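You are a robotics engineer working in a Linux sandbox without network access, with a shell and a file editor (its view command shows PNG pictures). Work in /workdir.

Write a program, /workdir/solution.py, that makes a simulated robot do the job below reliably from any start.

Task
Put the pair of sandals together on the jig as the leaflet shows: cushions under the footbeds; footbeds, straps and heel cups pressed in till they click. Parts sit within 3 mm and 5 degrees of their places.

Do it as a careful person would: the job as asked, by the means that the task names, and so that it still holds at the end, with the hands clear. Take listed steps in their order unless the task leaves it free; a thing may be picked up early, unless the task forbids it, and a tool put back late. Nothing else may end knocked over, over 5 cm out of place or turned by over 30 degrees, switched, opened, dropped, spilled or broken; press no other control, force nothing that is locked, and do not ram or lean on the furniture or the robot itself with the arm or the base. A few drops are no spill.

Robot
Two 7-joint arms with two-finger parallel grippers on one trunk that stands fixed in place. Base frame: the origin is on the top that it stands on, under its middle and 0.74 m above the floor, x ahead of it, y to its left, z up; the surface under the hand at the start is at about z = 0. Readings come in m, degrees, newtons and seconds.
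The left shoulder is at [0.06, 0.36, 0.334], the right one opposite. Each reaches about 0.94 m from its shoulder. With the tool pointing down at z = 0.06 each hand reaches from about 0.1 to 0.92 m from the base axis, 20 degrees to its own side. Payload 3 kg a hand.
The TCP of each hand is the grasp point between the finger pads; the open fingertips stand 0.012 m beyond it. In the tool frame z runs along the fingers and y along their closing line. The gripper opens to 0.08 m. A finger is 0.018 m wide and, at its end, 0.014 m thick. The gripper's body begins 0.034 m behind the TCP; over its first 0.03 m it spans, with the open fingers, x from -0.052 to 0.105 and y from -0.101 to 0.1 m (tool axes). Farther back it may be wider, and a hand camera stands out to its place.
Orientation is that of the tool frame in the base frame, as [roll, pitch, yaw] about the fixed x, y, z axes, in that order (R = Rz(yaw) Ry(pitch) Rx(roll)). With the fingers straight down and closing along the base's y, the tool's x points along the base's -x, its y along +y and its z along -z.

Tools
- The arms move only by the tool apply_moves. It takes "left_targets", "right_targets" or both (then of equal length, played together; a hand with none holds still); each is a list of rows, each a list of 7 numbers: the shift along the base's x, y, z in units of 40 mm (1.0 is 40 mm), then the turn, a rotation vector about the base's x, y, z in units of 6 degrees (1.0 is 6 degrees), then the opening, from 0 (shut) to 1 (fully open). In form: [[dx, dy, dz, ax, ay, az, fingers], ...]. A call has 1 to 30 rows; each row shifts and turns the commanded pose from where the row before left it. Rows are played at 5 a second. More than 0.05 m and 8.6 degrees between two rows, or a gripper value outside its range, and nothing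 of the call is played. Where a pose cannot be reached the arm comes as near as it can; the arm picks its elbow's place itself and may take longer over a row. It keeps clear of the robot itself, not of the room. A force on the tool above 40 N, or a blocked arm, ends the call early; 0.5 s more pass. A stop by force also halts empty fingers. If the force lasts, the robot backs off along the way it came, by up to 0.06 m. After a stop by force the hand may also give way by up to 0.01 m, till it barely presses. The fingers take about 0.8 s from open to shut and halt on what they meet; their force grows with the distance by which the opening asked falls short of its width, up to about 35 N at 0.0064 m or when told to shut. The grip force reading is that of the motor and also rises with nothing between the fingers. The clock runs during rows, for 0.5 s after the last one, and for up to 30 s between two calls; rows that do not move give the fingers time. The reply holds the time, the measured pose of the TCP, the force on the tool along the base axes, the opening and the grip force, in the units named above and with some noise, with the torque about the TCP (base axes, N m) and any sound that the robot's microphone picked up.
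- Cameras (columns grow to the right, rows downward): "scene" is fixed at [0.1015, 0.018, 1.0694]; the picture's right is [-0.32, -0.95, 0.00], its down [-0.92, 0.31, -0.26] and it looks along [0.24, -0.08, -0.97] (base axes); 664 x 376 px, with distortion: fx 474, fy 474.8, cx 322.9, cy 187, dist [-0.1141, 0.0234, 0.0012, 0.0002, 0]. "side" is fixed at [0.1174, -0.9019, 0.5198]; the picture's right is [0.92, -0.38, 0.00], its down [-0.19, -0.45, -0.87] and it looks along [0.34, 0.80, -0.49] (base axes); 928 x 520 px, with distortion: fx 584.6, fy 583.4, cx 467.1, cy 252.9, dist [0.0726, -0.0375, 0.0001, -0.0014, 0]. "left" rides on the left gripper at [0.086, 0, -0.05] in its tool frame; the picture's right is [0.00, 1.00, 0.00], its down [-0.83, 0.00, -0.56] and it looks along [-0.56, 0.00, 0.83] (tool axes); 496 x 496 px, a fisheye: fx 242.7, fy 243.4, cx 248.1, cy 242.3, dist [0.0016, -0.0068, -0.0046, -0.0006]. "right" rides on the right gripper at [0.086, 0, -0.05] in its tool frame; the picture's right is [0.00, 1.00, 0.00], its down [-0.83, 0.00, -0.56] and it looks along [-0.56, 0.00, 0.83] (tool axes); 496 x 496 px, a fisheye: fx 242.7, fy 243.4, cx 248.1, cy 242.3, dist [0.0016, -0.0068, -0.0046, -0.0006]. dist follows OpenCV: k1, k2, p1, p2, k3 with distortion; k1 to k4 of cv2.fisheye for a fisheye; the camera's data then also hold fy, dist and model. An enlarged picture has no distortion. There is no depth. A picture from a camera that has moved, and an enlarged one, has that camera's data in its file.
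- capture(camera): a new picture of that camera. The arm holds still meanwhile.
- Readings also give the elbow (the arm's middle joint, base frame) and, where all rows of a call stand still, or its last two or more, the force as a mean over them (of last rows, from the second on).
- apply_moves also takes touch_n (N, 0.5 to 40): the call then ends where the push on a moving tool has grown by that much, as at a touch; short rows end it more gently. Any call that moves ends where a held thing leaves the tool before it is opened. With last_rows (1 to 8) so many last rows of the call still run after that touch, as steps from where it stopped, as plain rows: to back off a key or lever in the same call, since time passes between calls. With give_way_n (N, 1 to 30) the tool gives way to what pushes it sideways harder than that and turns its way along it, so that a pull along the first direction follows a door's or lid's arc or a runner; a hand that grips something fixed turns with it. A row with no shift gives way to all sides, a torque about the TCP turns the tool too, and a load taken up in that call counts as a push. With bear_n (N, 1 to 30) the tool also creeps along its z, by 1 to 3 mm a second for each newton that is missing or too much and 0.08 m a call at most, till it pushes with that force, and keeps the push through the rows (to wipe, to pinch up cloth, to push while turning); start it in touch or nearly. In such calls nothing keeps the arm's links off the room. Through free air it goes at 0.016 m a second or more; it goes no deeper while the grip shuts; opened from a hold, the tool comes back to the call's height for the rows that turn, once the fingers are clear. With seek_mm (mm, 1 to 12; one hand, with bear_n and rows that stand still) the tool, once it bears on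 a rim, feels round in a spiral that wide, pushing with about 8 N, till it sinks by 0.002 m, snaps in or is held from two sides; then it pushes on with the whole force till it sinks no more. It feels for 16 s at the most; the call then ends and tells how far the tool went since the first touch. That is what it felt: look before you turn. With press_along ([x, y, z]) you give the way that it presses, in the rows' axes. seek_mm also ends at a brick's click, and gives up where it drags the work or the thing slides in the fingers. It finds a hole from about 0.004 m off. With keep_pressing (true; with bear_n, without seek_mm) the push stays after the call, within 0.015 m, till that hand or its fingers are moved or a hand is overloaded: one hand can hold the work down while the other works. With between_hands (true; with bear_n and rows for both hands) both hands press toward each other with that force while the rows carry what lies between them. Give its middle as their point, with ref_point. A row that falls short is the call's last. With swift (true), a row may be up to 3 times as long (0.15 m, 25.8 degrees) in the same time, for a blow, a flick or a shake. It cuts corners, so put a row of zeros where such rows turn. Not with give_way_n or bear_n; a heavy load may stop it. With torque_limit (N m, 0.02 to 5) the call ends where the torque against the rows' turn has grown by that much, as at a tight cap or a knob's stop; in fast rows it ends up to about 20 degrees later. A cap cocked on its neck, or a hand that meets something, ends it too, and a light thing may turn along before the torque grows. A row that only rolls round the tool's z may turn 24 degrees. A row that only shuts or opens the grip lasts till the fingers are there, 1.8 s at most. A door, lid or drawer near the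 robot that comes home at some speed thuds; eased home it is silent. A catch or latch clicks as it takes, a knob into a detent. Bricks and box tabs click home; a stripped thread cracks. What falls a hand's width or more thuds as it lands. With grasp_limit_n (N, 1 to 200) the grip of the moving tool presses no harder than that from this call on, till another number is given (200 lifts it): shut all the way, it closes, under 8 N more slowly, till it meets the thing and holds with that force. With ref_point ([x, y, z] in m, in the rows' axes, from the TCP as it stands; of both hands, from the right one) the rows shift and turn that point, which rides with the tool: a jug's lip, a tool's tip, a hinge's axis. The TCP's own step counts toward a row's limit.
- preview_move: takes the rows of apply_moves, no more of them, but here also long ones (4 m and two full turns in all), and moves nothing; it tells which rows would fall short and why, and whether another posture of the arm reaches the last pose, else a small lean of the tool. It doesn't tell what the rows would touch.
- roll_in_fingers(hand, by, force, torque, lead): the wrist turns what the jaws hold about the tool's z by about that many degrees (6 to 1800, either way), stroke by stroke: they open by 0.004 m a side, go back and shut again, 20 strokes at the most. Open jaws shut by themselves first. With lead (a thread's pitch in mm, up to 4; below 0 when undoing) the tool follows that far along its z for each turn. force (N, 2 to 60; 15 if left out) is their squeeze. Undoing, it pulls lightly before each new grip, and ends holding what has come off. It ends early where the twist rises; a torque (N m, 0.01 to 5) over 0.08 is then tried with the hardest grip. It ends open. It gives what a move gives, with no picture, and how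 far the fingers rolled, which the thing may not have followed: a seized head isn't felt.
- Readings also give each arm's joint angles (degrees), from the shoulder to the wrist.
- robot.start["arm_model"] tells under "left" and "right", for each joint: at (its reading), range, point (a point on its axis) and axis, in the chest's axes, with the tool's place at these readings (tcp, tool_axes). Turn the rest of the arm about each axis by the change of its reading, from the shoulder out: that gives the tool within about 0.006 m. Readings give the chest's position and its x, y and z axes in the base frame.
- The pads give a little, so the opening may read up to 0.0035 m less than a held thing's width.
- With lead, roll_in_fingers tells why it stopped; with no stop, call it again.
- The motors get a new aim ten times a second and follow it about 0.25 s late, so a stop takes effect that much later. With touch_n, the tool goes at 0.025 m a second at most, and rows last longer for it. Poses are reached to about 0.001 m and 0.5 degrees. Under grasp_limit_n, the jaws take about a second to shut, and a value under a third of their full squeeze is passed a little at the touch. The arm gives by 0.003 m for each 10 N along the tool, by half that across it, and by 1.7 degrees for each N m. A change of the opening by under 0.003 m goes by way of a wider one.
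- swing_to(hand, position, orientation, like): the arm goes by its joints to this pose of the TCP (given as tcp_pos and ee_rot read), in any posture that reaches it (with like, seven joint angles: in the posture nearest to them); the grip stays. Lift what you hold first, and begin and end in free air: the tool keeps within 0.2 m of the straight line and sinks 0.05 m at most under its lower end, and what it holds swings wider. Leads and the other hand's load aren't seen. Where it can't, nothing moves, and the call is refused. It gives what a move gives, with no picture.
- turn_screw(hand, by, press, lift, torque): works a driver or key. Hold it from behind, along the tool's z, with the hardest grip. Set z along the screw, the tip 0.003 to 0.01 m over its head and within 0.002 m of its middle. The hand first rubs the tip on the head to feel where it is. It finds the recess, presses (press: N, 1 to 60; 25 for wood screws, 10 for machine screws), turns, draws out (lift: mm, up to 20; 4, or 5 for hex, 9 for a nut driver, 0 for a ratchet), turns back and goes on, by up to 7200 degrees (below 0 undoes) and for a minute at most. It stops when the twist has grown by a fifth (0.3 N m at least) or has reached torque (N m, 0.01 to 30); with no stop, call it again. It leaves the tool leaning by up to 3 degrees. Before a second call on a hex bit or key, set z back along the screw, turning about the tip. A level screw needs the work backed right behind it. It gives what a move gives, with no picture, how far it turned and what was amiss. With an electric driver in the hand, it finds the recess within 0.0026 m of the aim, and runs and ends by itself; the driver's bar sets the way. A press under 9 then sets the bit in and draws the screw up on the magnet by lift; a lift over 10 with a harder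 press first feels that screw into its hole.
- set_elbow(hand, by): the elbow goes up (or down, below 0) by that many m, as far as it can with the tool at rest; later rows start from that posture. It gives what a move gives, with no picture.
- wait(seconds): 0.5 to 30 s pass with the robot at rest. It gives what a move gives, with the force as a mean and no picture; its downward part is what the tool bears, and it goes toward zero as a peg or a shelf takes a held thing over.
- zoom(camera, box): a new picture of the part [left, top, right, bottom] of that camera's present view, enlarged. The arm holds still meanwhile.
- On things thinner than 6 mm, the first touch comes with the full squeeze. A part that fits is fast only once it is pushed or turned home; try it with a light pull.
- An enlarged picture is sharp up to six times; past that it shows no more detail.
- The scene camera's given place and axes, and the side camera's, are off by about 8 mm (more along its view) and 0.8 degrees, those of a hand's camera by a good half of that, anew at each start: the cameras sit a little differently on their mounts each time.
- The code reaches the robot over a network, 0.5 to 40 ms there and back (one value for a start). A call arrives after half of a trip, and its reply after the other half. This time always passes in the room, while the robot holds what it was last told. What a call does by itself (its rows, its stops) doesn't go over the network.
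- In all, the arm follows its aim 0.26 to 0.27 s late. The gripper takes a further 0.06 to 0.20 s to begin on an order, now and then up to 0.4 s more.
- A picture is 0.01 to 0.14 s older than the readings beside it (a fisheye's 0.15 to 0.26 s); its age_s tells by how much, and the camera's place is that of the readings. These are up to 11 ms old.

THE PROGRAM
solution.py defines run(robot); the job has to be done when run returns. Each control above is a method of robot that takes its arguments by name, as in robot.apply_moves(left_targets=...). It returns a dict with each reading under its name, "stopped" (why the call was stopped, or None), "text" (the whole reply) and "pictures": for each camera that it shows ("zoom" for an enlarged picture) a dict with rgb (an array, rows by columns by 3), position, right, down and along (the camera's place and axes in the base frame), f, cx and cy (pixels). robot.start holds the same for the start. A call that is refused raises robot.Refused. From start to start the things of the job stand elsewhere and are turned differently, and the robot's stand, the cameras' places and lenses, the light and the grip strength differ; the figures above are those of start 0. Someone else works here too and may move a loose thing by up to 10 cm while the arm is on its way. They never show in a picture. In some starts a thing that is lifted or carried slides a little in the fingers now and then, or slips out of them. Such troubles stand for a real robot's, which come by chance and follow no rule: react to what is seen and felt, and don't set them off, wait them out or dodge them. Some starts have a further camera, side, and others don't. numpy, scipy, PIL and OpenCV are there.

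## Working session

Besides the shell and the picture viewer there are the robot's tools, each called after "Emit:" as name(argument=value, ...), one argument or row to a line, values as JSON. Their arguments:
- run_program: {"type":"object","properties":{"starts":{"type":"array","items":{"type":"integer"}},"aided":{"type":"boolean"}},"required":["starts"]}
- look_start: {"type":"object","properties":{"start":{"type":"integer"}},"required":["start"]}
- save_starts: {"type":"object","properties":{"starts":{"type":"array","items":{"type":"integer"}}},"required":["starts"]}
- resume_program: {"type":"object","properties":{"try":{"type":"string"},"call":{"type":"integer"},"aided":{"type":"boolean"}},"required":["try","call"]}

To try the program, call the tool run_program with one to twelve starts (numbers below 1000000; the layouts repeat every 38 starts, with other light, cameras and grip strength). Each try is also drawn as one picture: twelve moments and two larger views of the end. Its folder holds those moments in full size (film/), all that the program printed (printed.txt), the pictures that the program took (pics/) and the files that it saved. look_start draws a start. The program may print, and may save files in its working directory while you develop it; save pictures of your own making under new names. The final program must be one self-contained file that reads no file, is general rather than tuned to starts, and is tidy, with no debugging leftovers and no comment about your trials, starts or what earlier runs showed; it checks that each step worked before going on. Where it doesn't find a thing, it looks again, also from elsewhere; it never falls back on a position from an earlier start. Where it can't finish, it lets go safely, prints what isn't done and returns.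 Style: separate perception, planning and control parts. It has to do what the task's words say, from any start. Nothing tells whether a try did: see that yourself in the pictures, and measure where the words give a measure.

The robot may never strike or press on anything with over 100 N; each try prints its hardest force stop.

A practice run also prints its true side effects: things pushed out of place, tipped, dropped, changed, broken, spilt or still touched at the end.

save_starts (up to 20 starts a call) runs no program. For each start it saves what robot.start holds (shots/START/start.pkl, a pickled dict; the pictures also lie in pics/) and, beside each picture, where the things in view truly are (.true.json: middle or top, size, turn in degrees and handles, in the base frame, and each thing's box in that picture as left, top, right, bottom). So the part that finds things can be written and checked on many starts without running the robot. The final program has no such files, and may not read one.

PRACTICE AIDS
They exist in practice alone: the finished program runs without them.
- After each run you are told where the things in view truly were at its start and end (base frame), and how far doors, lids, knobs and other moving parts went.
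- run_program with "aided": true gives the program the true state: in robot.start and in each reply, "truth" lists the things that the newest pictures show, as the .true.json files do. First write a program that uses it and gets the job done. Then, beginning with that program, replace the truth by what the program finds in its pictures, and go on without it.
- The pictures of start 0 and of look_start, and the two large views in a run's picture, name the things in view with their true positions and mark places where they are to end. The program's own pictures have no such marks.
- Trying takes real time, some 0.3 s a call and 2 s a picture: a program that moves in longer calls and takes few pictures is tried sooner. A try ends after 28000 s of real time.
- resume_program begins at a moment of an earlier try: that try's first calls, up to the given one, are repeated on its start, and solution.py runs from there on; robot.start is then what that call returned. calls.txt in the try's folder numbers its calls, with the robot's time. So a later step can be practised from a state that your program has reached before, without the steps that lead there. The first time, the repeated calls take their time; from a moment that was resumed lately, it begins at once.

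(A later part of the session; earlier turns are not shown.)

```bash
cd /workdir/dev/src; cat 80_job.py; cat ../hooks.py; cat ../build.sh
```

```text
class Impasse(Setback):
    """Nothing is left to try."""


class Job:
    """Goes through the leaflet's steps, checking each and trying again where one goes wrong."""
    TRIES = 14
    PECKS = ((0, 0), (0.7, 0), (-0.7, 0), (0, 0.7), (0, -0.7), (1.5, 0), (-1.5, 0), (2.3, 0), (-2.3, 0))

    def __init__(self, robot):
        self.scene = Scene()
        self.mover = Mover(robot, self.scene)
        self.scout = Scout(self.mover, self.scene)
        self.done, self.tried, self.clicks = [], [], 0

    def work(self):
        self.mover.take_turn(HANDS[1])
        self.mover.park()
        self.scout.get_bearings()
        for kind, side in STEPS:
            self.step(kind, side)
            self.done.append((kind, side))

    @property
    def new_clicks(self):
        return self.mover.body.heard("snap") - self.mover.body.heard("pop") - self.clicks

    def step(self, kind, side):
        self.clicks += self.new_clicks
        for_later = sorted(self.scene.loose(kind), key=lambda part: side * part.middle[1])[1:]
        for _ in range(self.TRIES):
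            try:
                if self.mover.load:
                    self.set_down()
                self.scout.find_lost()
                if self.mount(kind, self.scene.base_for(kind, side), for_later):
                    return
            except Impasse:
                raise
            except Setback as setback:
                print(f"{kind.name}: {setback}")
        raise Impasse(f"the {kind.name} couldn't be put in")

    def mount(self, kind, base, for_later):
        """Brings a part into its seat, or else a step nearer to that; tells whether it sits."""
        if self.scene.lacking(kind):
            self.scout.survey([kind])
        seat = seat_on(base, kind)
        for part in self.scene.loose(kind):
            if is_at(part, seat) and (self.new_clicks > 0 or not kind.clicks):
                part.base = base
                return True
        for part in sorted(self.scene.loose(kind), key=lambda part: len(history(part, self.tried)) + 2.5 * (part in for_later)):
            planner = self.mover.planner(part)
            if transfer := planner.to_seat(part, seat, self.tried):
                self.pick(transfer)
                self.insert(base, transfer.goal)
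                return True
            if transfer := planner.relay(part, self.tried) or planner.clearance(part, self.tried):
                self.pick(transfer)
                self.set_down(carry(transfer.goal, transfer.part.kind.shape.middle) * (1, 1, 0))
                self.tried.pop()
                return False
        raise Impasse(f"no {kind.name} was found that a hand can take")

    def pick(self, transfer):
        mover, part, hold = self.mover, transfer.part, transfer.hold
        grasp = inverse(part.pose) @ transfer.pick.tool
        self.tried.append(transfer)
        mover.take_turn(transfer.hand)
        arm = mover.arm
        mover.go(transfer.pick.postures, transfer.pick.costs)
        arm.grip(transfer.pick.opening)
        self.look_at(part, 5 * MM)
        self.scout.glance(arm.view(), part.middle)
        room = mover.planner(part).room(part.pose @ grasp, part, hold, leeway=0.7 * MM)
        if room is None:
            raise Setback("there is no room for the hand")
        arm.grip(room[0])
        arm.settle(raised(part.pose @ grasp, transfer.pick.lift), 1.5 * MM)
        with mover.descent():
            arm.move(raised(part.pose @ grasp, 20 * MM), 12 * MM)
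            self.look_at(part, 3 * MM)
            if arm.move(part.pose @ grasp, 5 * MM, touch_n=6) and arm.tool[2, 3] > (part.pose @ grasp)[2, 3] + 2.5 * MM:
                raise Setback("the hand met something on its way down")
            arm.settle(part.pose @ grasp, 0.7 * MM)
            arm.grip(0)
            if not -4.5 * MM < arm.opening - hold.width * MM < 6 * MM:
                arm.grip(room[0])
                self.scene.lose(part)
                raise Setback(f"the {part.kind.name} isn't between the fingers as it should be")
            in_hand = in_fingers(part.pose @ grasp, part, hold)
            in_hand[[0, 2], 3] = (inverse(arm.tool) @ part.pose)[[0, 2], 3]
            mover.load, mover.body.let_slip = Load(part, hold, in_hand), False
        self.look_at_load()

    def look_at(self, part, reach):
        if not self.scout.track(part, reach=reach):
            self.scene.lose(part)
            raise Setback(f"the {part.kind.name} isn't where it was")

    def look_at_load(self):
        if not self.scout.measure_load():
            raise Setback(f"the {self.mover.load.part.kind.name} can't be made out in the fingers")

    def insert(self, base, goal):
        """Carries the held part to its seat on a base, puts it in and checks that it sits."""
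        mover, arm, (part, hold, in_hand) = self.mover, self.mover.arm, self.mover.load
        on_base, kind = inverse(base.pose) @ goal, part.kind
        above = Thing(kind, raised(goal, 2 * MM))
        stop = mover.planner(part).stop(arm.hand, above.pose @ inverse(in_hand), above, hold, leeway=MM)
        if stop is None:
            raise Setback("as it sits in the fingers it can't be put in")
        mover.go(stop.postures, stop.costs)
        self.look_at_load()
        self.scout.track(base, play(2, 2, 0.5, 0, 0, 1.5), 3 * MM)
        arm.settle(raised(base.pose @ on_base, stop.lift) @ inverse(mover.load.pose), 2 * MM)
        with mover.descent():
            self.feel_in(base, on_base)
            self.let_go(stop.opening)
            part.pose = raised(base.pose @ on_base, -kind.drop * MM)
            near = arm.view(part)
        if not (self.new_clicks > 0 if kind.clicks else self.scout.sits(part, [arm.view(part), near])):
            raise Setback("it doesn't sit right")
        part.base = base

    def feel_in(self, base, on_base):
        """Lowers the held part into its seat, a little to another side each time that it meets the rim instead."""
        mover, arm, kind = self.mover, self.mover.arm, self.mover.load.part.kind
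        rim, presses = (kind.lead - kind.drop) * MM, 0

        def tool_at(height):
            return raised(base.pose @ on_base, height) @ inverse(mover.load.pose)

        for ahead, aside in self.PECKS:
            arm.move(tool_at(rim + 5 * MM), 12 * MM)
            self.look_at_load()
            self.scout.track(base, play(0.7, 0.7, 0.3, 0, 0, 0.4), 1.5 * MM)
            offset = frame(MM * (aside * arm.tool[:3, 1] + ahead * np.cross(Z, arm.tool[:3, 1])))
            arm.settle(offset @ tool_at(rim + 2 * MM), 0.55 * MM)
            arm.plunge(offset @ tool_at(rim - 2 * MM), rim + 2 * MM, 5)
            height = arm.tool[2, 3] - tool_at(0)[2, 3]
            tips = carry(arm.tool, finger_skin(arm.opening))[:, 2].min() - base.pose[2, 3] - SOLE_TOP * MM
            if kind.drop and tips < 0.7 * MM:
                return arm.move(raised(arm.tool, 1.4 * MM - tips))
            if not kind.clicks and height < (-MM if kind.drop else 2 * MM):
                return None
            if kind.clicks and height < 2 * MM and self.new_clicks <= 0:
                arm.bear_down(14 + 4 * presses, 8)
                presses += 1
            if self.new_clicks > 0:
                return None
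            mover.check_load()
            if presses == 3:
                break
        raise Setback("it doesn't go into its place")

    def let_go(self, opening):
        self.mover.load = None
        self.mover.arm.grip(opening)

    def set_down(self, *spots):
        """Lays the held part on a free place of the table, at one of the given spots if that can be."""
        mover, arm = self.mover, self.mover.arm
        seen = self.scout.measure_load()
        part, hold, in_hand = mover.load
        planner = mover.planner(part)
        berth = planner.berth(arm.hand, part.kind, hold, in_hand, [*spots, *planner.free_spots], arm.posture[None])
        if berth is None:
            return self.lower_here()
        mover.go(berth.stop.postures, berth.stop.costs)
        seen &= self.scout.measure_load()
        with mover.descent():
            if seen and is_at(part, arm.tool @ in_hand):
                arm.move(raised(berth.stop.tool, 12 * MM), 12 * MM)
            arm.move(raised(berth.stop.tool, -2 * MM), 3 * MM, touch_n=4)
            self.let_go(berth.stop.opening)
            part.pose = berth.rest
        return self.look_at(part, 7 * MM)

    def lower_here(self):
        """Lowers the held part straight down till it touches something, and lets go."""
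        arm, part = self.mover.arm, self.mover.load.part
        with self.mover.descent():
            arm.move(raised(arm.tool, -arm.tool[2, 3]), 5 * MM, touch_n=3)
            part.pose = arm.tool @ self.mover.load.pose
            self.scene.lose(part)
            self.let_go(arm.opening + 12 * MM)

    def wind_up(self):
        """Lets go of what is still held, takes the hand clear and tells what isn't done."""
        for way_out in (self.set_down, self.lower_here):
            if self.mover.load:
                with suppress(Setback):
                    way_out()
        with suppress(Setback):
            self.mover.park()
        names = {side: name for name, side in SIDES.items()}
        left_over = [f"{kind.name} of the {names[side]} sandal" for kind, side in STEPS[len(self.done):]]
        print("Not put in: " + ", ".join(left_over) if left_over else "Both sandals are together.")


def run(robot):
    job = Job(robot)
    try:
        job.work()
    except Setback as setback:
        print(f"Giving up: {setback}")
    job.wind_up()


# ---- development hooks (not part of the final program) ----
import os, pickle, time, traceback, json
np.set_printoptions(precision=2,suppress=True,linewidth=220)
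_LOG=open('dev.txt','w',buffering=1); _N=[0]; _J=[None]; _TRUTH=[None]; _T0=time.time()
def _log(*a):
    t=_J[0].mover.body.readings['time'] if _J[0] else 0
    print(f'{t:7.1f}',*a,file=_LOG)
def _e(a,b):
    s,r=difference(b,a); return np.r_[s/MM,r/DEG].round(1)
def _overlay(v,t,others,text):
    im=v.rgb[...,::-1].copy()
    for p,c in ((t[0],None),):
        tr=_trace(v,p,others,max(.5*MM,1.3*v.pixel_size(p.middle)))
        met=(tr.strengths*np.exp(-.5*(tr.distances/max(.8*MM,1.3*v.pixel_size(p.middle)))**2)).max(1,initial=0)
        for u,m in zip(v.project(tr.points),met): cv2.circle(im,tuple(int(round(a)) for a in u),1,(0,255,0) if m>.35 else (0,0,255),-1)
    cv2.putText(im,text,(3,14),0,.45,(0,0,0),3);cv2.putText(im,text,(3,14),0,.45,(0,255,255),1)
    return im
_trace=trace_edges; _align=align
def _true(kind,pose):
    if not _TRUTH[0]: return ''
    m=Thing(kind,pose).middle; L=[t for t in _TRUTH[0] if t['name'].replace('sandal ','')==kind.name]
    if not L: return ''
    t=min(L,key=lambda t:length(m-t['centre'])); per=360/kind.turns
    dy=(np.degrees(np.arctan2(pose[1,0],pose[0,0]))-t['yaw']-(90 if kind is JIG else 0)+per/2)%per-per/2
    return f"TRUE-err {((m-t['centre'])/MM).round(1)} yaw {dy*(kind.turns<3):.1f} tilt {lean(pose)/DEG:.1f}/{t['tilt']}"
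def align(views,thing,others,loose,reach,pivot=None,**k):
    import sys
    who=sys._getframe(1).f_code.co_name; corr=views[0].eye.correction
    m=_align(views,thing,others,loose,reach,pivot,**k)
    if _IN: _ML.append((views,Thing(thing.kind,thing.pose),list(others),loose,reach,pivot,m)); return m
    if who in('matches','<listcomp>','<genexpr>','glance','fitted'): return m
    return _rec(who,corr,views,thing,others,loose,reach,pivot,m,k)
_IN=[]
def _group(name):
    f=getattr(Scout,name)
    def g(self,*a):
        _IN.append(1); _ML.clear()
        try: return f(self,*a)
        finally:
            _IN.clear()
            if _ML:
                i=max(range(len(_ML)),key=lambda i:_ML[i][-1].edges+any(t.pose is _ML[i][-1].pose for t in self.scene.things))
                _rec(name+(f'*{i}' if i else ''),_ML[0][0][0].eye.correction,*_ML[0][:-1],_ML[i][-1],{})
    setattr(Scout,name,g)
for _n in ('measure_load','sits','study'): _group(_n)
_ML=[]
def _rec(who,corr,views,thing,others,loose,reach,pivot,m,k):
    _N[0]+=1; v=views[0]
    _log(f'  #{_N[0]} {who} {thing.kind.name} e{m.edges:.2f} c{m.colour:.2f} s{m.sight:.2f} d',_e(m.pose,thing.pose),_true(thing.kind,m.pose), _e(v.eye.correction,np.eye(4)) if k else '')
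    os.makedirs('fits',exist_ok=True)
    try: cv2.imwrite(f'fits/{_N[0]}.jpg',_overlay(v,[Thing(thing.kind,m.pose)],others,f'{_N[0]} {who} {thing.kind.name} {m.edges:.2f}'),[1,85])
    except Exception as e: _log('overlay',e)
    pickle.dump(dict(who=who,views=[x.no for x in views],corr=corr,cast=v.eye.cast,kind=thing.kind.name,pose=thing.pose,others=[(o.kind.name,o.pose) for o in others],loose=loose,reach=reach,pivot=pivot,out=tuple(m),truth=_TRUTH[0]),open('fits.pkl','ab'))
    return m
_view=Arm.view; _V=[0]
def _v(self,*a,**k):
    v=_view(self,*a,**k); _V[0]+=1; v.no=_V[0]
    d={k:x for k,x in v.__dict__.items() if k not in('eye','rgb')}; d['jpg']=cv2.imencode('.jpg',v.rgb[...,::-1],[1,96,cv2.IMWRITE_JPEG_SAMPLING_FACTOR,cv2.IMWRITE_JPEG_SAMPLING_FACTOR_444])[1]; d['hand']=self.hand; d['corr']=v.eye.correction; d['cast']=v.eye.cast; d['time']=self.body.readings['time']
    pickle.dump(d,open('views.pkl','ab')); return v
Arm.view=_v
def _wrap(cls,name,fmt=lambda *a,**k:'',post=None):
    f=getattr(cls,name,None)
    if f is None: return
    def g(self,*a,**k):
        _log(name,fmt(*a,**k))
        try: r=f(self,*a,**k)
        except Setback as s:
            if not hasattr(s,'seen'): s.seen=1; _log('SETBACK in',name,':',s,np.round(_J[0].mover.arm.reading('joint angles')))
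            raise
        if post: post(self,r)
        return r
    setattr(cls,name,g)
def _dump(tag):
    j=_J[0]; sc=j.scene
    pickle.dump(dict(things=[(t.kind.name,t.pose,t.merit,None if t.base is None else sc.things.index(t.base)) for t in sc.things],obstacles=sc.obstacles.astype(np.float16)[:0 if tag[0]=='t' else None],bare=sc.bare.astype(np.float16)[:0 if tag[0]=='t' else None],eyes={h:(a.eye.correction,a.eye.cast) for h,a in j.mover.arms.items()},model=_START['arm_model'],chest=_START['chest position']),open(f'scene_{tag}.pkl','wb'))
def _post_bear(self,r):
    for t in self.scene.things: _log('   found',t.kind.name,t.middle.round(3),round(t.merit,2),'lean',round(lean(t.pose)/DEG))
    _dump('0')
_wrap(Scout,'get_bearings',post=_post_bear)
for _n in ('survey','calibrate'): _wrap(Scout,_n)
_wrap(Scout,'search_near',lambda p,k:f'{p.round(3)} {[x.name for x in k]}')
_wrap(Scout,'study',lambda g:f'{g.kind.name} {g.middle.round(3)} {g.merit:.2f}')
_wrap(Job,'step',lambda k,s:f'======== {k.name} {s} real {time.time()-_T0:.0f} cpu {time.process_time():.0f}')
_wrap(Job,'pick',lambda t:_dump('t%d'%_J[0].mover.body.readings['time']) or f'{t.hand} {t.part.kind.name} at {t.part.middle.round(3)} lean {lean(t.part.pose)/DEG:.0f} hold {np.round(t.hold.point)} w{t.hold.width:.0f} tilt {lean(t.pick.tool@frame(rotation=DOWN))/DEG:.0f} cost {t.cost:.1f} lift {t.pick.lift:.3f}')
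for _n in ('insert','set_down','lower_here','wind_up','inspect'): _wrap(Job,_n)
_call=Body.call
def _c(self,control,**k):
    try: r=_call(self,control,**k)
    except Setback as s: _log('    REFUSED',control,k.get('position'),np.round(k.get('like',0)),s); raise
    R=self.readings; extra=[x for x in R['text'].split('\n') if not x.startswith(('left_','left joints','right_','right joints','chest','time','stopped','truth','stops so far'))]
    h=_J[0].mover.arm.hand
    if control!='wait' or r or extra:
        rows=k.get(h+'_targets'); d=f"{len(rows)}x {(np.sum(rows,0)[:3]*40).round(1)} f{rows[-1][6]*80:.0f}" if rows else ''
        _log('   ',control[:5],d,{a:b for a,b in k.items() if a.endswith(('_n','_mm'))} or '',R[h+'_tcp_pos'],'F',R[h+'_wrist_force'],'op',R[h+'_opening'],(r or '').replace('stopped in ','').replace('the force on the tool changed by as much as was asked','TOUCH').split('; the comm')[0][:150],[e[:110] for e in extra] or '',np.round(R[h+'_joint angles']) if control=='swing_to' else '')
    return r
Body.call=_c
_run=run
def run(robot):
    global _START
    _START=robot.start
    class Proxy:
        def __getattr__(self,n):
            f=getattr(robot,n)
            if n in('start','Refused'): return f
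            def g(**k):
                r=f(**k)
                if 'truth' in r: _TRUTH[0]=r['truth']
                return r
            return g
    init=Job.__init__
    def _i(self,r): init(self,r); _J[0]=self
    Job.__init__=_i
    import threading,_thread
    dog=threading.Timer(2400,_thread.interrupt_main); dog.daemon=True; dog.start()
    dog2=threading.Timer(2500,lambda:os._exit(1)); dog2.daemon=True; dog2.start()
    try: _run(Proxy())
    except (Exception,KeyboardInterrupt): traceback.print_exc(file=_LOG); print(traceback.format_exc()[-900:])
    dog.cancel(); dog2.cancel()
    _dump('end'); _log('END real',round(time.time()-_T0),'cpu',round(time.process_time()))
#!/bin/bash
cd /workdir/dev; cat src/*.py > ../solution.py; if [ "$1" != final ]; then cat hooks.py $1 >> ../solution.py; fi; python -m pyflakes ../solution.py 2>/dev/null | head; python -m py_compile ../solution.py; wc -l ../solution.py
```

```bash
cd /workdir/runs/031_start27; cat printed.txt | tail -20; grep -n "found\|step\|pick\|SETBACK\|survey\|study\|search_near" dev.txt | cut -c1-200 | tail -90
```

```text
heel cup: the hand met something on its way down
heel cup: the heel cup isn't where it was
heel cup: the heel cup isn't where it was
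heel cup: the heel cup isn't where it was
Giving up: no heel cup was found that a hand can take
Not put in: heel cup of the right sandal
392:  576.5 step ======== instep strap 1 real 695 cpu 108
393:  576.5 pick right instep strap at [ 0.12 -0.23  0.01] lean 90 hold [ 0.  0. 37.] w51 tilt 53 cost 14.0 lift 0.050
398:  585.1   #89 track instep strap e0.93 c0.97 s1.00 d [ 1.2  0.4 -0.2 -0.  -0.  -0.1] TRUE-err [-0.3  0.5 -0.3] yaw -0.2 tilt 90.0/90 
400:  587.5   #90 track instep strap e0.93 c0.97 s1.00 d [-0.   0.2 -0.1 -0.   0.   0. ] TRUE-err [-0.3  0.7 -0.4] yaw -0.2 tilt 90.0/90 
404:  592.7   #91 measure_load instep strap e0.82 c0.98 s0.98 d [-0.  -0.4 -0.   0.1  0.2  0.3] TRUE-err [ 0.7 -0.4 -0.8] yaw -67.0 tilt 90.1/90 
408:  599.1   #92 measure_load instep strap e0.90 c0.65 s0.97 d [-0.2  0.5  0.1  0.   0.1 -0. ] TRUE-err [-0.2  0.   0.8] yaw 0.1 tilt 0.2/0 
411:  602.0   #94 measure_load instep strap e0.88 c0.66 s0.84 d [-0.  -0.1  0.3  0.  -0.   0.1] TRUE-err [-1.1  0.   0.1] yaw 0.3 tilt 0.3/0 
419:  610.7 step ======== ankle strap -1 real 724 cpu 110
420:  610.7 pick left ankle strap at [0.46 0.17 0.03] lean 0 hold [ 0.  0. 26.] w54 tilt 0 cost 1.3 lift 0.070
445:  642.8 step ======== ankle strap 1 real 752 cpu 111
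446:  642.8 pick right ankle strap at [ 0.5  -0.13  0.03] lean 0 hold [ 0.  0. 26.] w54 tilt 0 cost 2.7 lift 0.070
476:  677.1 step ======== heel cup -1 real 779 cpu 112
477:  677.1 pick right heel cup at [ 0.57 -0.29  0.03] lean 0 hold [-27   0  42] w4 tilt 0 cost 5.5 lift 0.050
503:  710.4 step ======== heel cup 1 real 810 cpu 114
504:  710.4 pick right heel cup at [ 0.19 -0.49  0.03] lean 91 hold [-17.  21.  20.] w4 tilt 40 cost 36.5 lift 0.053
513:  727.5 SETBACK in pick : the hand met something on its way down [-30.  -4. -26. 167.  17.  56.  17.]
514:  727.5 pick right heel cup at [ 0.18 -0.49  0.03] lean 91 hold [-6. 24. 31.] w4 tilt 29 cost 36.9 lift 0.064
518:  737.5 SETBACK in pick : the heel cup isn't where it was [-109.   11.   19.  167. -133.  -29.  -55.]
519:  737.5 search_near [ 0.18 -0.49  0.  ] ['heel cup']
523:  745.7 study heel cup [ 0.21 -0.5   0.01] 0.66
529:  774.9   #120 study*16 heel cup e0.50 c0.65 s1.00 d [ 33.3  28.9 -33.   38.1 -87.6 -89.3] TRUE-err [-148.8 -885.6  -11.1] yaw 122.6 tilt 45.1/0 
530:  774.9 study heel cup [ 0.19 -0.7   0.01] 0.56
534:  810.1   #121 study*15 heel cup e0.47 c0.77 s1.00 d [  19.3   43.4   10.5  -58.7   43.9 -127. ] TRUE-err [ -157.8 -1074.     -3.7] yaw -15.4 tilt 90.2/0 
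535:  810.1 search_near [ 0.18 -0.49  0.  ] ['heel cup']
537:  833.3 study heel cup [ 0.21 -0.49  0.01] 0.60
544:  863.1   #122 study*13 heel cup e0.44 c0.74 s1.00 d [ 38.7  -5.2 -18.   27.6  44.1  52.7] TRUE-err [-145.9 -881.1   -9.3] yaw -48.2 tilt 47.8/0 
545:  863.1 study heel cup [ 0.19 -0.69  0.01] 0.57
549:  896.7   #123 study*15 heel cup e0.47 c0.76 s1.00 d [  16.4   40.8    8.   -62.2   46.  -133.2] TRUE-err [ -157.1 -1075.4    -4.4] yaw -27.8 tilt 96.3/0 
550:  896.7 search_near [ 0.18 -0.49  0.  ] ['heel cup']
552:  919.0 study heel cup [ 0.21 -0.49  0.01] 0.59
558:  947.0   #124 study*13 heel cup e0.43 c0.89 s1.00 d [ -13.8   46.8  -27.8 -121.   -17.   -98.9] TRUE-err [-174.2 -883.2   -9.5] yaw 20.8 tilt 68.2/0 
559:  947.0 study heel cup [ 0.19 -0.69  0.01] 0.59
563:  981.6   #125 study*18 heel cup e0.48 c0.84 s1.00 d [ 6.7  3.5 -3.4 -4.7 -7.3  6.9] TRUE-err [ -144.9 -1061.2   -26. ] yaw -28.4 tilt 74.5/0 
564:  981.6 survey 
572: 1029.8 search_near [ 0.12 -0.4   0.  ] ['heel cup']
575: 1037.7 study heel cup [ 0.19 -0.5   0.01] 0.55
579: 1052.0   #126 study*2 heel cup e0.51 c0.89 s1.00 d [ -0.6  -0.2   4.7 -19.2 -11.   -1.3] TRUE-err [-167.3 -873.8   -5.8] yaw -169.0 tilt 72.1/0 
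580: 1052.0 pick right heel cup at [ 0.19 -0.5   0.02] lean 72 hold [-17.  21.  37.] w4 tilt 5 cost 19.9 lift 0.064
587: 1090.9 SETBACK in pick : the heel cup isn't where it was [  29.   12.  -74.  160. -157.  -22. -156.]
588: 1090.9 search_near [ 0.19 -0.5   0.  ] ['heel cup']
592: 1100.2 study heel cup [ 0.09 -0.49  0.01] 0.72
597: 1132.4   #128 study heel cup e0.53 c0.43 s1.00 d [-5.1  6.   2.5  5.2  4.5 10.1] TRUE-err [-271.5 -875.2  -26.9] yaw -28.9 tilt 30.7/0 
598: 1132.4 study heel cup [ 0.21 -0.5   0.01] 0.68
605: 1170.1   #129 study*16 heel cup e0.42 c0.87 s1.00 d [  -5.4   21.3  -28.1  -58.9 -131.5  -98.5] TRUE-err [-172.9 -863.8  -17.5] yaw 94.1 tilt 58.7/0 
606: 1170.1 search_near [ 0.19 -0.5   0.  ] ['heel cup']
609: 1196.9 study heel cup [ 0.09 -0.5   0.01] 0.62
613: 1226.4   #130 study*19 heel cup e0.50 c0.50 s1.00 d [-5.4 -0.9 -2.5 -2.   2.9  0.1] TRUE-err [-270.1 -876.4  -24.2] yaw -23.2 tilt 33.4/0 
614: 1226.4 study heel cup [ 0.19 -0.69  0.01] 0.62
618: 1261.6   #131 study*2 heel cup e0.47 c0.81 s1.00 d [-14.6  52.6  31.6 156.4  11.9  63.3] TRUE-err [ -159.2 -1069.8    -4.1] yaw 20.4 tilt 71.0/0 
619: 1261.6 search_near [ 0.19 -0.5   0.  ] ['heel cup']
621: 1288.6 study heel cup [ 0.21 -0.5   0.01] 0.66
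626: 1318.2   #132 study*2 heel cup e0.49 c0.81 s1.00 d [  5.8  -0.4   7.2 -17.1   0.3   8.9] TRUE-err [-158.3 -874.2   -6.7] yaw -61.1 tilt 70.6/0 
627: 1318.2 study heel cup [ 0.2  -0.7   0.01] 0.56
631: 1355.9   #133 study*12 heel cup e0.50 c0.77 s1.00 d [ -5.7  39.8   3.6 101.3 -23.6 108.2] TRUE-err [ -158.4 -1074.4    -4.5] yaw -20.3 tilt 92.3/0 
632: 1355.9 pick right heel cup at [ 0.2  -0.7   0.02] lean 92 hold [-17.  21.  37.] w4 tilt 40 cost 14.3 lift 0.068
640: 1391.9 SETBACK in pick : the heel cup isn't where it was [ -63.   19.  -10.  131.    7.   70. -182.]
641: 1391.9 search_near [ 0.19 -0.7   0.  ] ['heel cup']
644: 1396.0 study heel cup [ 0.08 -0.69  0.01] 0.84
648: 1436.0   #136 study*13 heel cup e0.46 c0.40 s1.00 d [-0.7 -3.5 -6.2 -0.6  2.6 -3.4] TRUE-err [ -264.3 -1070.7   -16.1] yaw 0.5 tilt 51.4/0 
649: 1436.0 study heel cup [ 0.1  -0.69  0.01] 0.67
653: 1465.5   #137 study*15 heel cup e0.46 c0.29 s1.00 d [-1.8 -4.4 -4.5  1.9 -7.4  2.8] TRUE-err [ -267.5 -1068.7   -22.2] yaw -55.6 tilt 79.5/0 
654: 1465.5 search_near [ 0.19 -0.7   0.  ] ['heel cup']
656: 1488.3 study heel cup [ 0.21 -0.5   0.01] 0.65
661: 1523.4   #138 study*16 heel cup e0.44 c0.82 s1.00 d [ -3.5  -0.8   7.2 -15.5   6.7  -6.4] TRUE-err [-159.1 -875.    -2.7] yaw -61.0 tilt 70.6/0 
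662: 1523.4 study heel cup [ 0.19 -0.69  0.01] 0.61
666: 1559.5   #139 study*12 heel cup e0.47 c0.77 s1.00 d [ 24.3  -0.3   7.3   8.7  38.3 -20.7] TRUE-err [ -157.3 -1073.8    -3.2] yaw -12.8 tilt 89.3/0 
667: 1559.5 search_near [ 0.19 -0.7   0.  ] ['heel cup']
669: 1585.6 study heel cup [ 0.19 -0.5   0.01] 0.65
674: 1619.0   #140 study*18 heel cup e0.45 c0.83 s1.00 d [ -4.8  40.9 -13.3 109.8  19.2 137.4] TRUE-err [-173.1 -883.9   -5.7] yaw -3.9 tilt 69.9/0 
675: 1619.0 study heel cup [ 0.19 -0.69  0.01] 0.61
679: 1653.6   #141 study*2 heel cup e0.48 c0.81 s1.00 d [ 27.4   1.1 -34.5   2.7  76.4  23.3] TRUE-err [ -148.6 -1063.8   -27.7] yaw -25.9 tilt 89.9/0 
680: 1653.6 survey 
687: 1697.2 search_near [ 0.12 -0.4   0.  ] ['heel cup']
690: 1706.0 study heel cup [ 0.2  -0.7   0.01] 0.59
696: 1740.7   #142 study*12 heel cup e0.49 c0.75 s1.00 d [  1.2  32.4  -6.5 -29.3  61.8 130.1] TRUE-err [ -157.3 -1074.8    -3.2] yaw -18.1 tilt 91.1/0 
697: 1740.7 study heel cup [ 0.19 -0.5   0.01] 0.54
703: 1780.0   #143 study*19 heel cup e0.47 c0.68 s1.00 d [ 13.9   0.  -10.8 -19.  -27.3  34. ] TRUE-err [-154.9 -871.3  -23.4] yaw -133.0 tilt 79.6/0 
704: 1780.0 search_near [ 0.4 -0.4  0. ] ['heel cup']
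707: 1805.0 study heel cup [ 0.17 -0.51  0.01] 0.72
713: 1826.7   #144 study*15 heel cup e0.46 c0.82 s1.00 d [  3.6  -0.1  12.5 -19.5   7.9   6.8] TRUE-err [-159.1 -874.8   -2.8] yaw -54.6 tilt 75.0/0 
714: 1826.7 search_near [ 0.62 -0.4   0.  ] ['heel cup']
716: 1849.2 search_near [ 0.12 -0.2   0.  ] ['heel cup']
718: 1854.0 study heel cup [0.28 0.06 0.06] 0.95
722: 1886.8   #145 study*18 heel cup e0.85 c0.00 s0.00 d [ -0.7  -0.9  -1.   -0.    0.2 -11.6] TRUE-err [ -88.3 -311.6   29.5] yaw -19.0 tilt 0.2/0 
723: 1886.8 study heel cup [ 0.28 -0.05  0.06] 0.85
727: 1917.5   #146 study*12 heel cup e0.59 c0.64 s0.08 d [ -0.9  -8.5  37.8 -87.4 -99.5 -42.4] TRUE-err [ -67.6 -413.6   14.3] yaw 140.1 tilt 95.8/0 
728: 1917.5 search_near [ 0.4 -0.2  0. ] ['heel cup']
730: 1936.1 study heel cup [ 0.37 -0.08  0.06] 0.67
734: 1965.8   #147 study*10 heel cup e0.53 c0.84 s0.69 d [ -70.6   22.5  -16.4  -57.3 -130.6  -33.5] TRUE-err [  10.  -428.2   35.1] yaw 82.0 tilt 92.0/0 
735: 1965.8 SETBACK in step : no heel cup was found that a hand can take [ 41. -22.   5. 162.   3.  40. -92.]
```

```bash
cd /workdir/runs/031_start27; ls; ls film | head -20; cat ../../dev/sf.py; cat ../../dev/rp.py; cat ../../dev/mont.py
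```

```text
calls.txt
dev.txt
film
film.png
fits
fits.pkl
pics
printed.txt
scene_0.pkl
scene_end.pkl
scene_t1052.pkl
scene_t1355.pkl
scene_t185.pkl
scene_t244.pkl
scene_t278.pkl
scene_t314.pkl
scene_t349.pkl
scene_t380.pkl
scene_t408.pkl
scene_t444.pkl
scene_t478.pkl
scene_t510.pkl
scene_t541.pkl
scene_t576.pkl
scene_t610.pkl
scene_t642.pkl
scene_t677.pkl
scene_t710.pkl
scene_t727.pkl
solution.py
views.pkl
00_0s.png
01_44s.png
02_110s.png
03_180s.png
04_309s.png
05_473s.png
06_648s.png
07_848s.png
08_1080s.png
09_1356s.png
10_1679s.png
11_1990s.png
import sys,glob,cv2
from mont import mont
r=sys.argv[1]; d=sorted(glob.glob(f'/workdir/runs/{r}' if '_' in r else f'/workdir/runs/*_start{r}'))[-1]
n=[]
for a in sys.argv[2:]:
    n+= list(range(int(a.split('-')[0]),int(a.split('-')[1])+1)) if '-' in a else [int(a)]
cv2.imwrite('/workdir/pics/m1.png',mont([cv2.imread(f'{d}/fits/{i}.jpg') for i in n],min(len(n),4 if len(n)>6 else 3)))
from data import *
from mont import mont
import glob
def stream(f):
    out=[]
    with open(f,'rb') as h:
        try:
            while 1: out.append(pickle.load(h))
        except EOFError: return out
def rdir(r): return sorted(glob.glob(f'/workdir/runs/{r}' if '_' in str(r) else f'/workdir/runs/*_start{r}'))[-1]
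class Views:
    def __init__(s,r): s.D=stream(rdir(r)+'/views.pkl')
    def __len__(s): return len(s.D)
    def __getitem__(s,no):
        d=dict(s.D[no-1]); v=View.__new__(View); v.__dict__.update(d); v.rgb=cv2.imdecode(d['jpg'],1)[...,::-1].copy(); v.eye=Eye(); v.eye.correction=d['corr']; v.eye.cast=d['cast']; return v
def fits(r): return [None]+stream(rdir(r)+'/fits.pkl')
def scene(r,tag='0'):
    d=pickle.load(open(rdir(r)+f'/scene_{tag}.pkl','rb')); sc=Scene(); sc.things=[Thing(KN[n],p,m) for n,p,m,b in d['things']]
    for t,x in zip(sc.things,d['things']): t.base=None if x[3] is None else sc.things[x[3]]
    if tag[0]=='t': e=pickle.load(open(rdir(r)+'/scene_0.pkl','rb')); d.update(obstacles=e['obstacles'],bare=e['bare'])
    sc.obstacles=d['obstacles'].astype(float); sc.bare=d['bare'].astype(float)
    return {h:Chain(d['model'][h],d['chest']) for h in HANDS},sc
import cv2,numpy as np,sys
def mont(ims,cols):
    h=max(i.shape[0] for i in ims);w=max(i.shape[1] for i in ims)
    rows=(len(ims)+cols-1)//cols
    M=np.zeros((rows*h,cols*w,3),np.uint8)
    for k,i in enumerate(ims):
        M[k//cols*h:k//cols*h+i.shape[0],k%cols*w:k%cols*w+i.shape[1]]=i
    return M
if __name__=='__main__':
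    cv2.imwrite(sys.argv[1],mont([cv2.imread(f) for f in sys.argv[3:]],int(sys.argv[2])))
```

```bash
cd /workdir/runs/031_start27; grep -n "found" dev.txt | cut -c1-200; sed -n 1,60p dev.txt | cut -c1-170 | grep -v "swing\|apply"; cd ../../dev; python sf.py 031_start27 116-119 126 133; grep -n "#11[6-9]" ../runs/031_start27/dev.txt
```

```text
50:  185.5    found jig [0.34 0.01 0.02] 1.35 lean 0
51:  185.5    found right footbed [ 0.33 -0.26  0.  ] 1.31 lean 0
52:  185.5    found heel cushion [ 0.4  -0.35  0.01] 1.28 lean 0
53:  185.5    found toe strap [ 0.49 -0.31  0.02] 1.3 lean 0
54:  185.5    found heel cup [ 0.57 -0.29  0.03] 1.24 lean 0
55:  185.5    found right sole [ 0.34 -0.17  0.01] 1.42 lean 0
56:  185.5    found ball cushion [ 0.19 -0.18  0.  ] 1.26 lean 0
57:  185.5    found instep strap [ 0.12 -0.23  0.01] 1.28 lean 90
58:  185.5    found ankle strap [ 0.5  -0.13  0.03] 1.2 lean 0
59:  185.5    found heel cushion [0.17 0.13 0.  ] 1.23 lean 0
60:  185.5    found left sole [0.32 0.19 0.01] 1.36 lean 0
61:  185.5    found left footbed [0.33 0.28 0.  ] 1.29 lean 0
62:  185.5    found toe strap [0.47 0.26 0.02] 1.34 lean 0
63:  185.5    found instep strap [0.57 0.31 0.03] 1.34 lean 0
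64:  185.5    found ankle strap [0.46 0.17 0.03] 1.22 lean 0
65:  185.5    found ball cushion [0.49 0.38 0.  ] 1.21 lean 0
66:  185.5    found heel cup [ 0.19 -0.49  0.03] 0.94 lean 91
735: 1965.8 SETBACK in step : no heel cup was found that a hand can take [ 41. -22.   5. 162.   3.  40. -92.]
    3.8 get_bearings 
   47.4 calibrate 
   72.5   #1 calibrate jig e0.55 c0.96 s1.00 d [ 3.2 -4.5  0.   0.   0.  -0.5] TRUE-err [ 0.1 -0.  -0.3] yaw -0.0 tilt 0.0/0 [ 0.5 -3.9  3.9 -0.1  0.3  0.2]
   72.5 calibrate 
  101.6   #2 calibrate jig e0.73 c0.95 s1.00 d [-0.   0.2  0.   0.   0.   0.1] TRUE-err [ 0.   0.2 -0.3] yaw 0.1 tilt 0.0/0 [ 2.1 -1.4  8.2  0.   0.   0.5]
  101.6 survey 
  159.8 search_near [ 0.12 -0.4   0.  ] ['heel cup']
  171.0 study heel cup [ 0.2  -0.48  0.01] 0.56
  185.5   #3 study*1 heel cup e0.50 c0.88 s1.00 d [  2.8   1.1  53.8  -1.2 153.9  -2.3] TRUE-err [-165.3 -871.2    0.6] yaw 157.8 tilt 90.5/0 
  185.5    found jig [0.34 0.01 0.02] 1.35 lean 0
  185.5    found right footbed [ 0.33 -0.26  0.  ] 1.31 lean 0
  185.5    found heel cushion [ 0.4  -0.35  0.01] 1.28 lean 0
  185.5    found toe strap [ 0.49 -0.31  0.02] 1.3 lean 0
  185.5    found heel cup [ 0.57 -0.29  0.03] 1.24 lean 0
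  185.5    found right sole [ 0.34 -0.17  0.01] 1.42 lean 0
  185.5    found ball cushion [ 0.19 -0.18  0.  ] 1.26 lean 0
  185.5    found instep strap [ 0.12 -0.23  0.01] 1.28 lean 90
  185.5    found ankle strap [ 0.5  -0.13  0.03] 1.2 lean 0
  185.5    found heel cushion [0.17 0.13 0.  ] 1.23 lean 0
  185.5    found left sole [0.32 0.19 0.01] 1.36 lean 0
496:  702.0   #116 track left sole e0.65 c0.51 s0.46 d [-0.3 -0.1  0.1  0.  -0.   0. ] TRUE-err [0.2 0.2 0.6] yaw 0.1 tilt 0.1/0 
507:  721.9   #117 track heel cup e0.47 c0.79 s0.91 d [ 0.3 -1.  -0.2  0.   0.   7.3] TRUE-err [-168.2 -871.4    0.4] yaw 165.0 tilt 90.5/0 
510:  725.1   #118 track heel cup e0.52 c0.78 s0.84 d [-0.7 -0.1 -0.2  0.   0.  -0.4] TRUE-err [-168.7 -871.6    0.2] yaw 164.6 tilt 90.5/0 
517:  737.5   #119 track heel cup e0.30 c0.69 s1.00 d [-3.7 -1.1 -0.1 -0.   0.  -7.2] TRUE-err [-169.2 -873.4    0.1] yaw 157.4 tilt 90.5/0 
```

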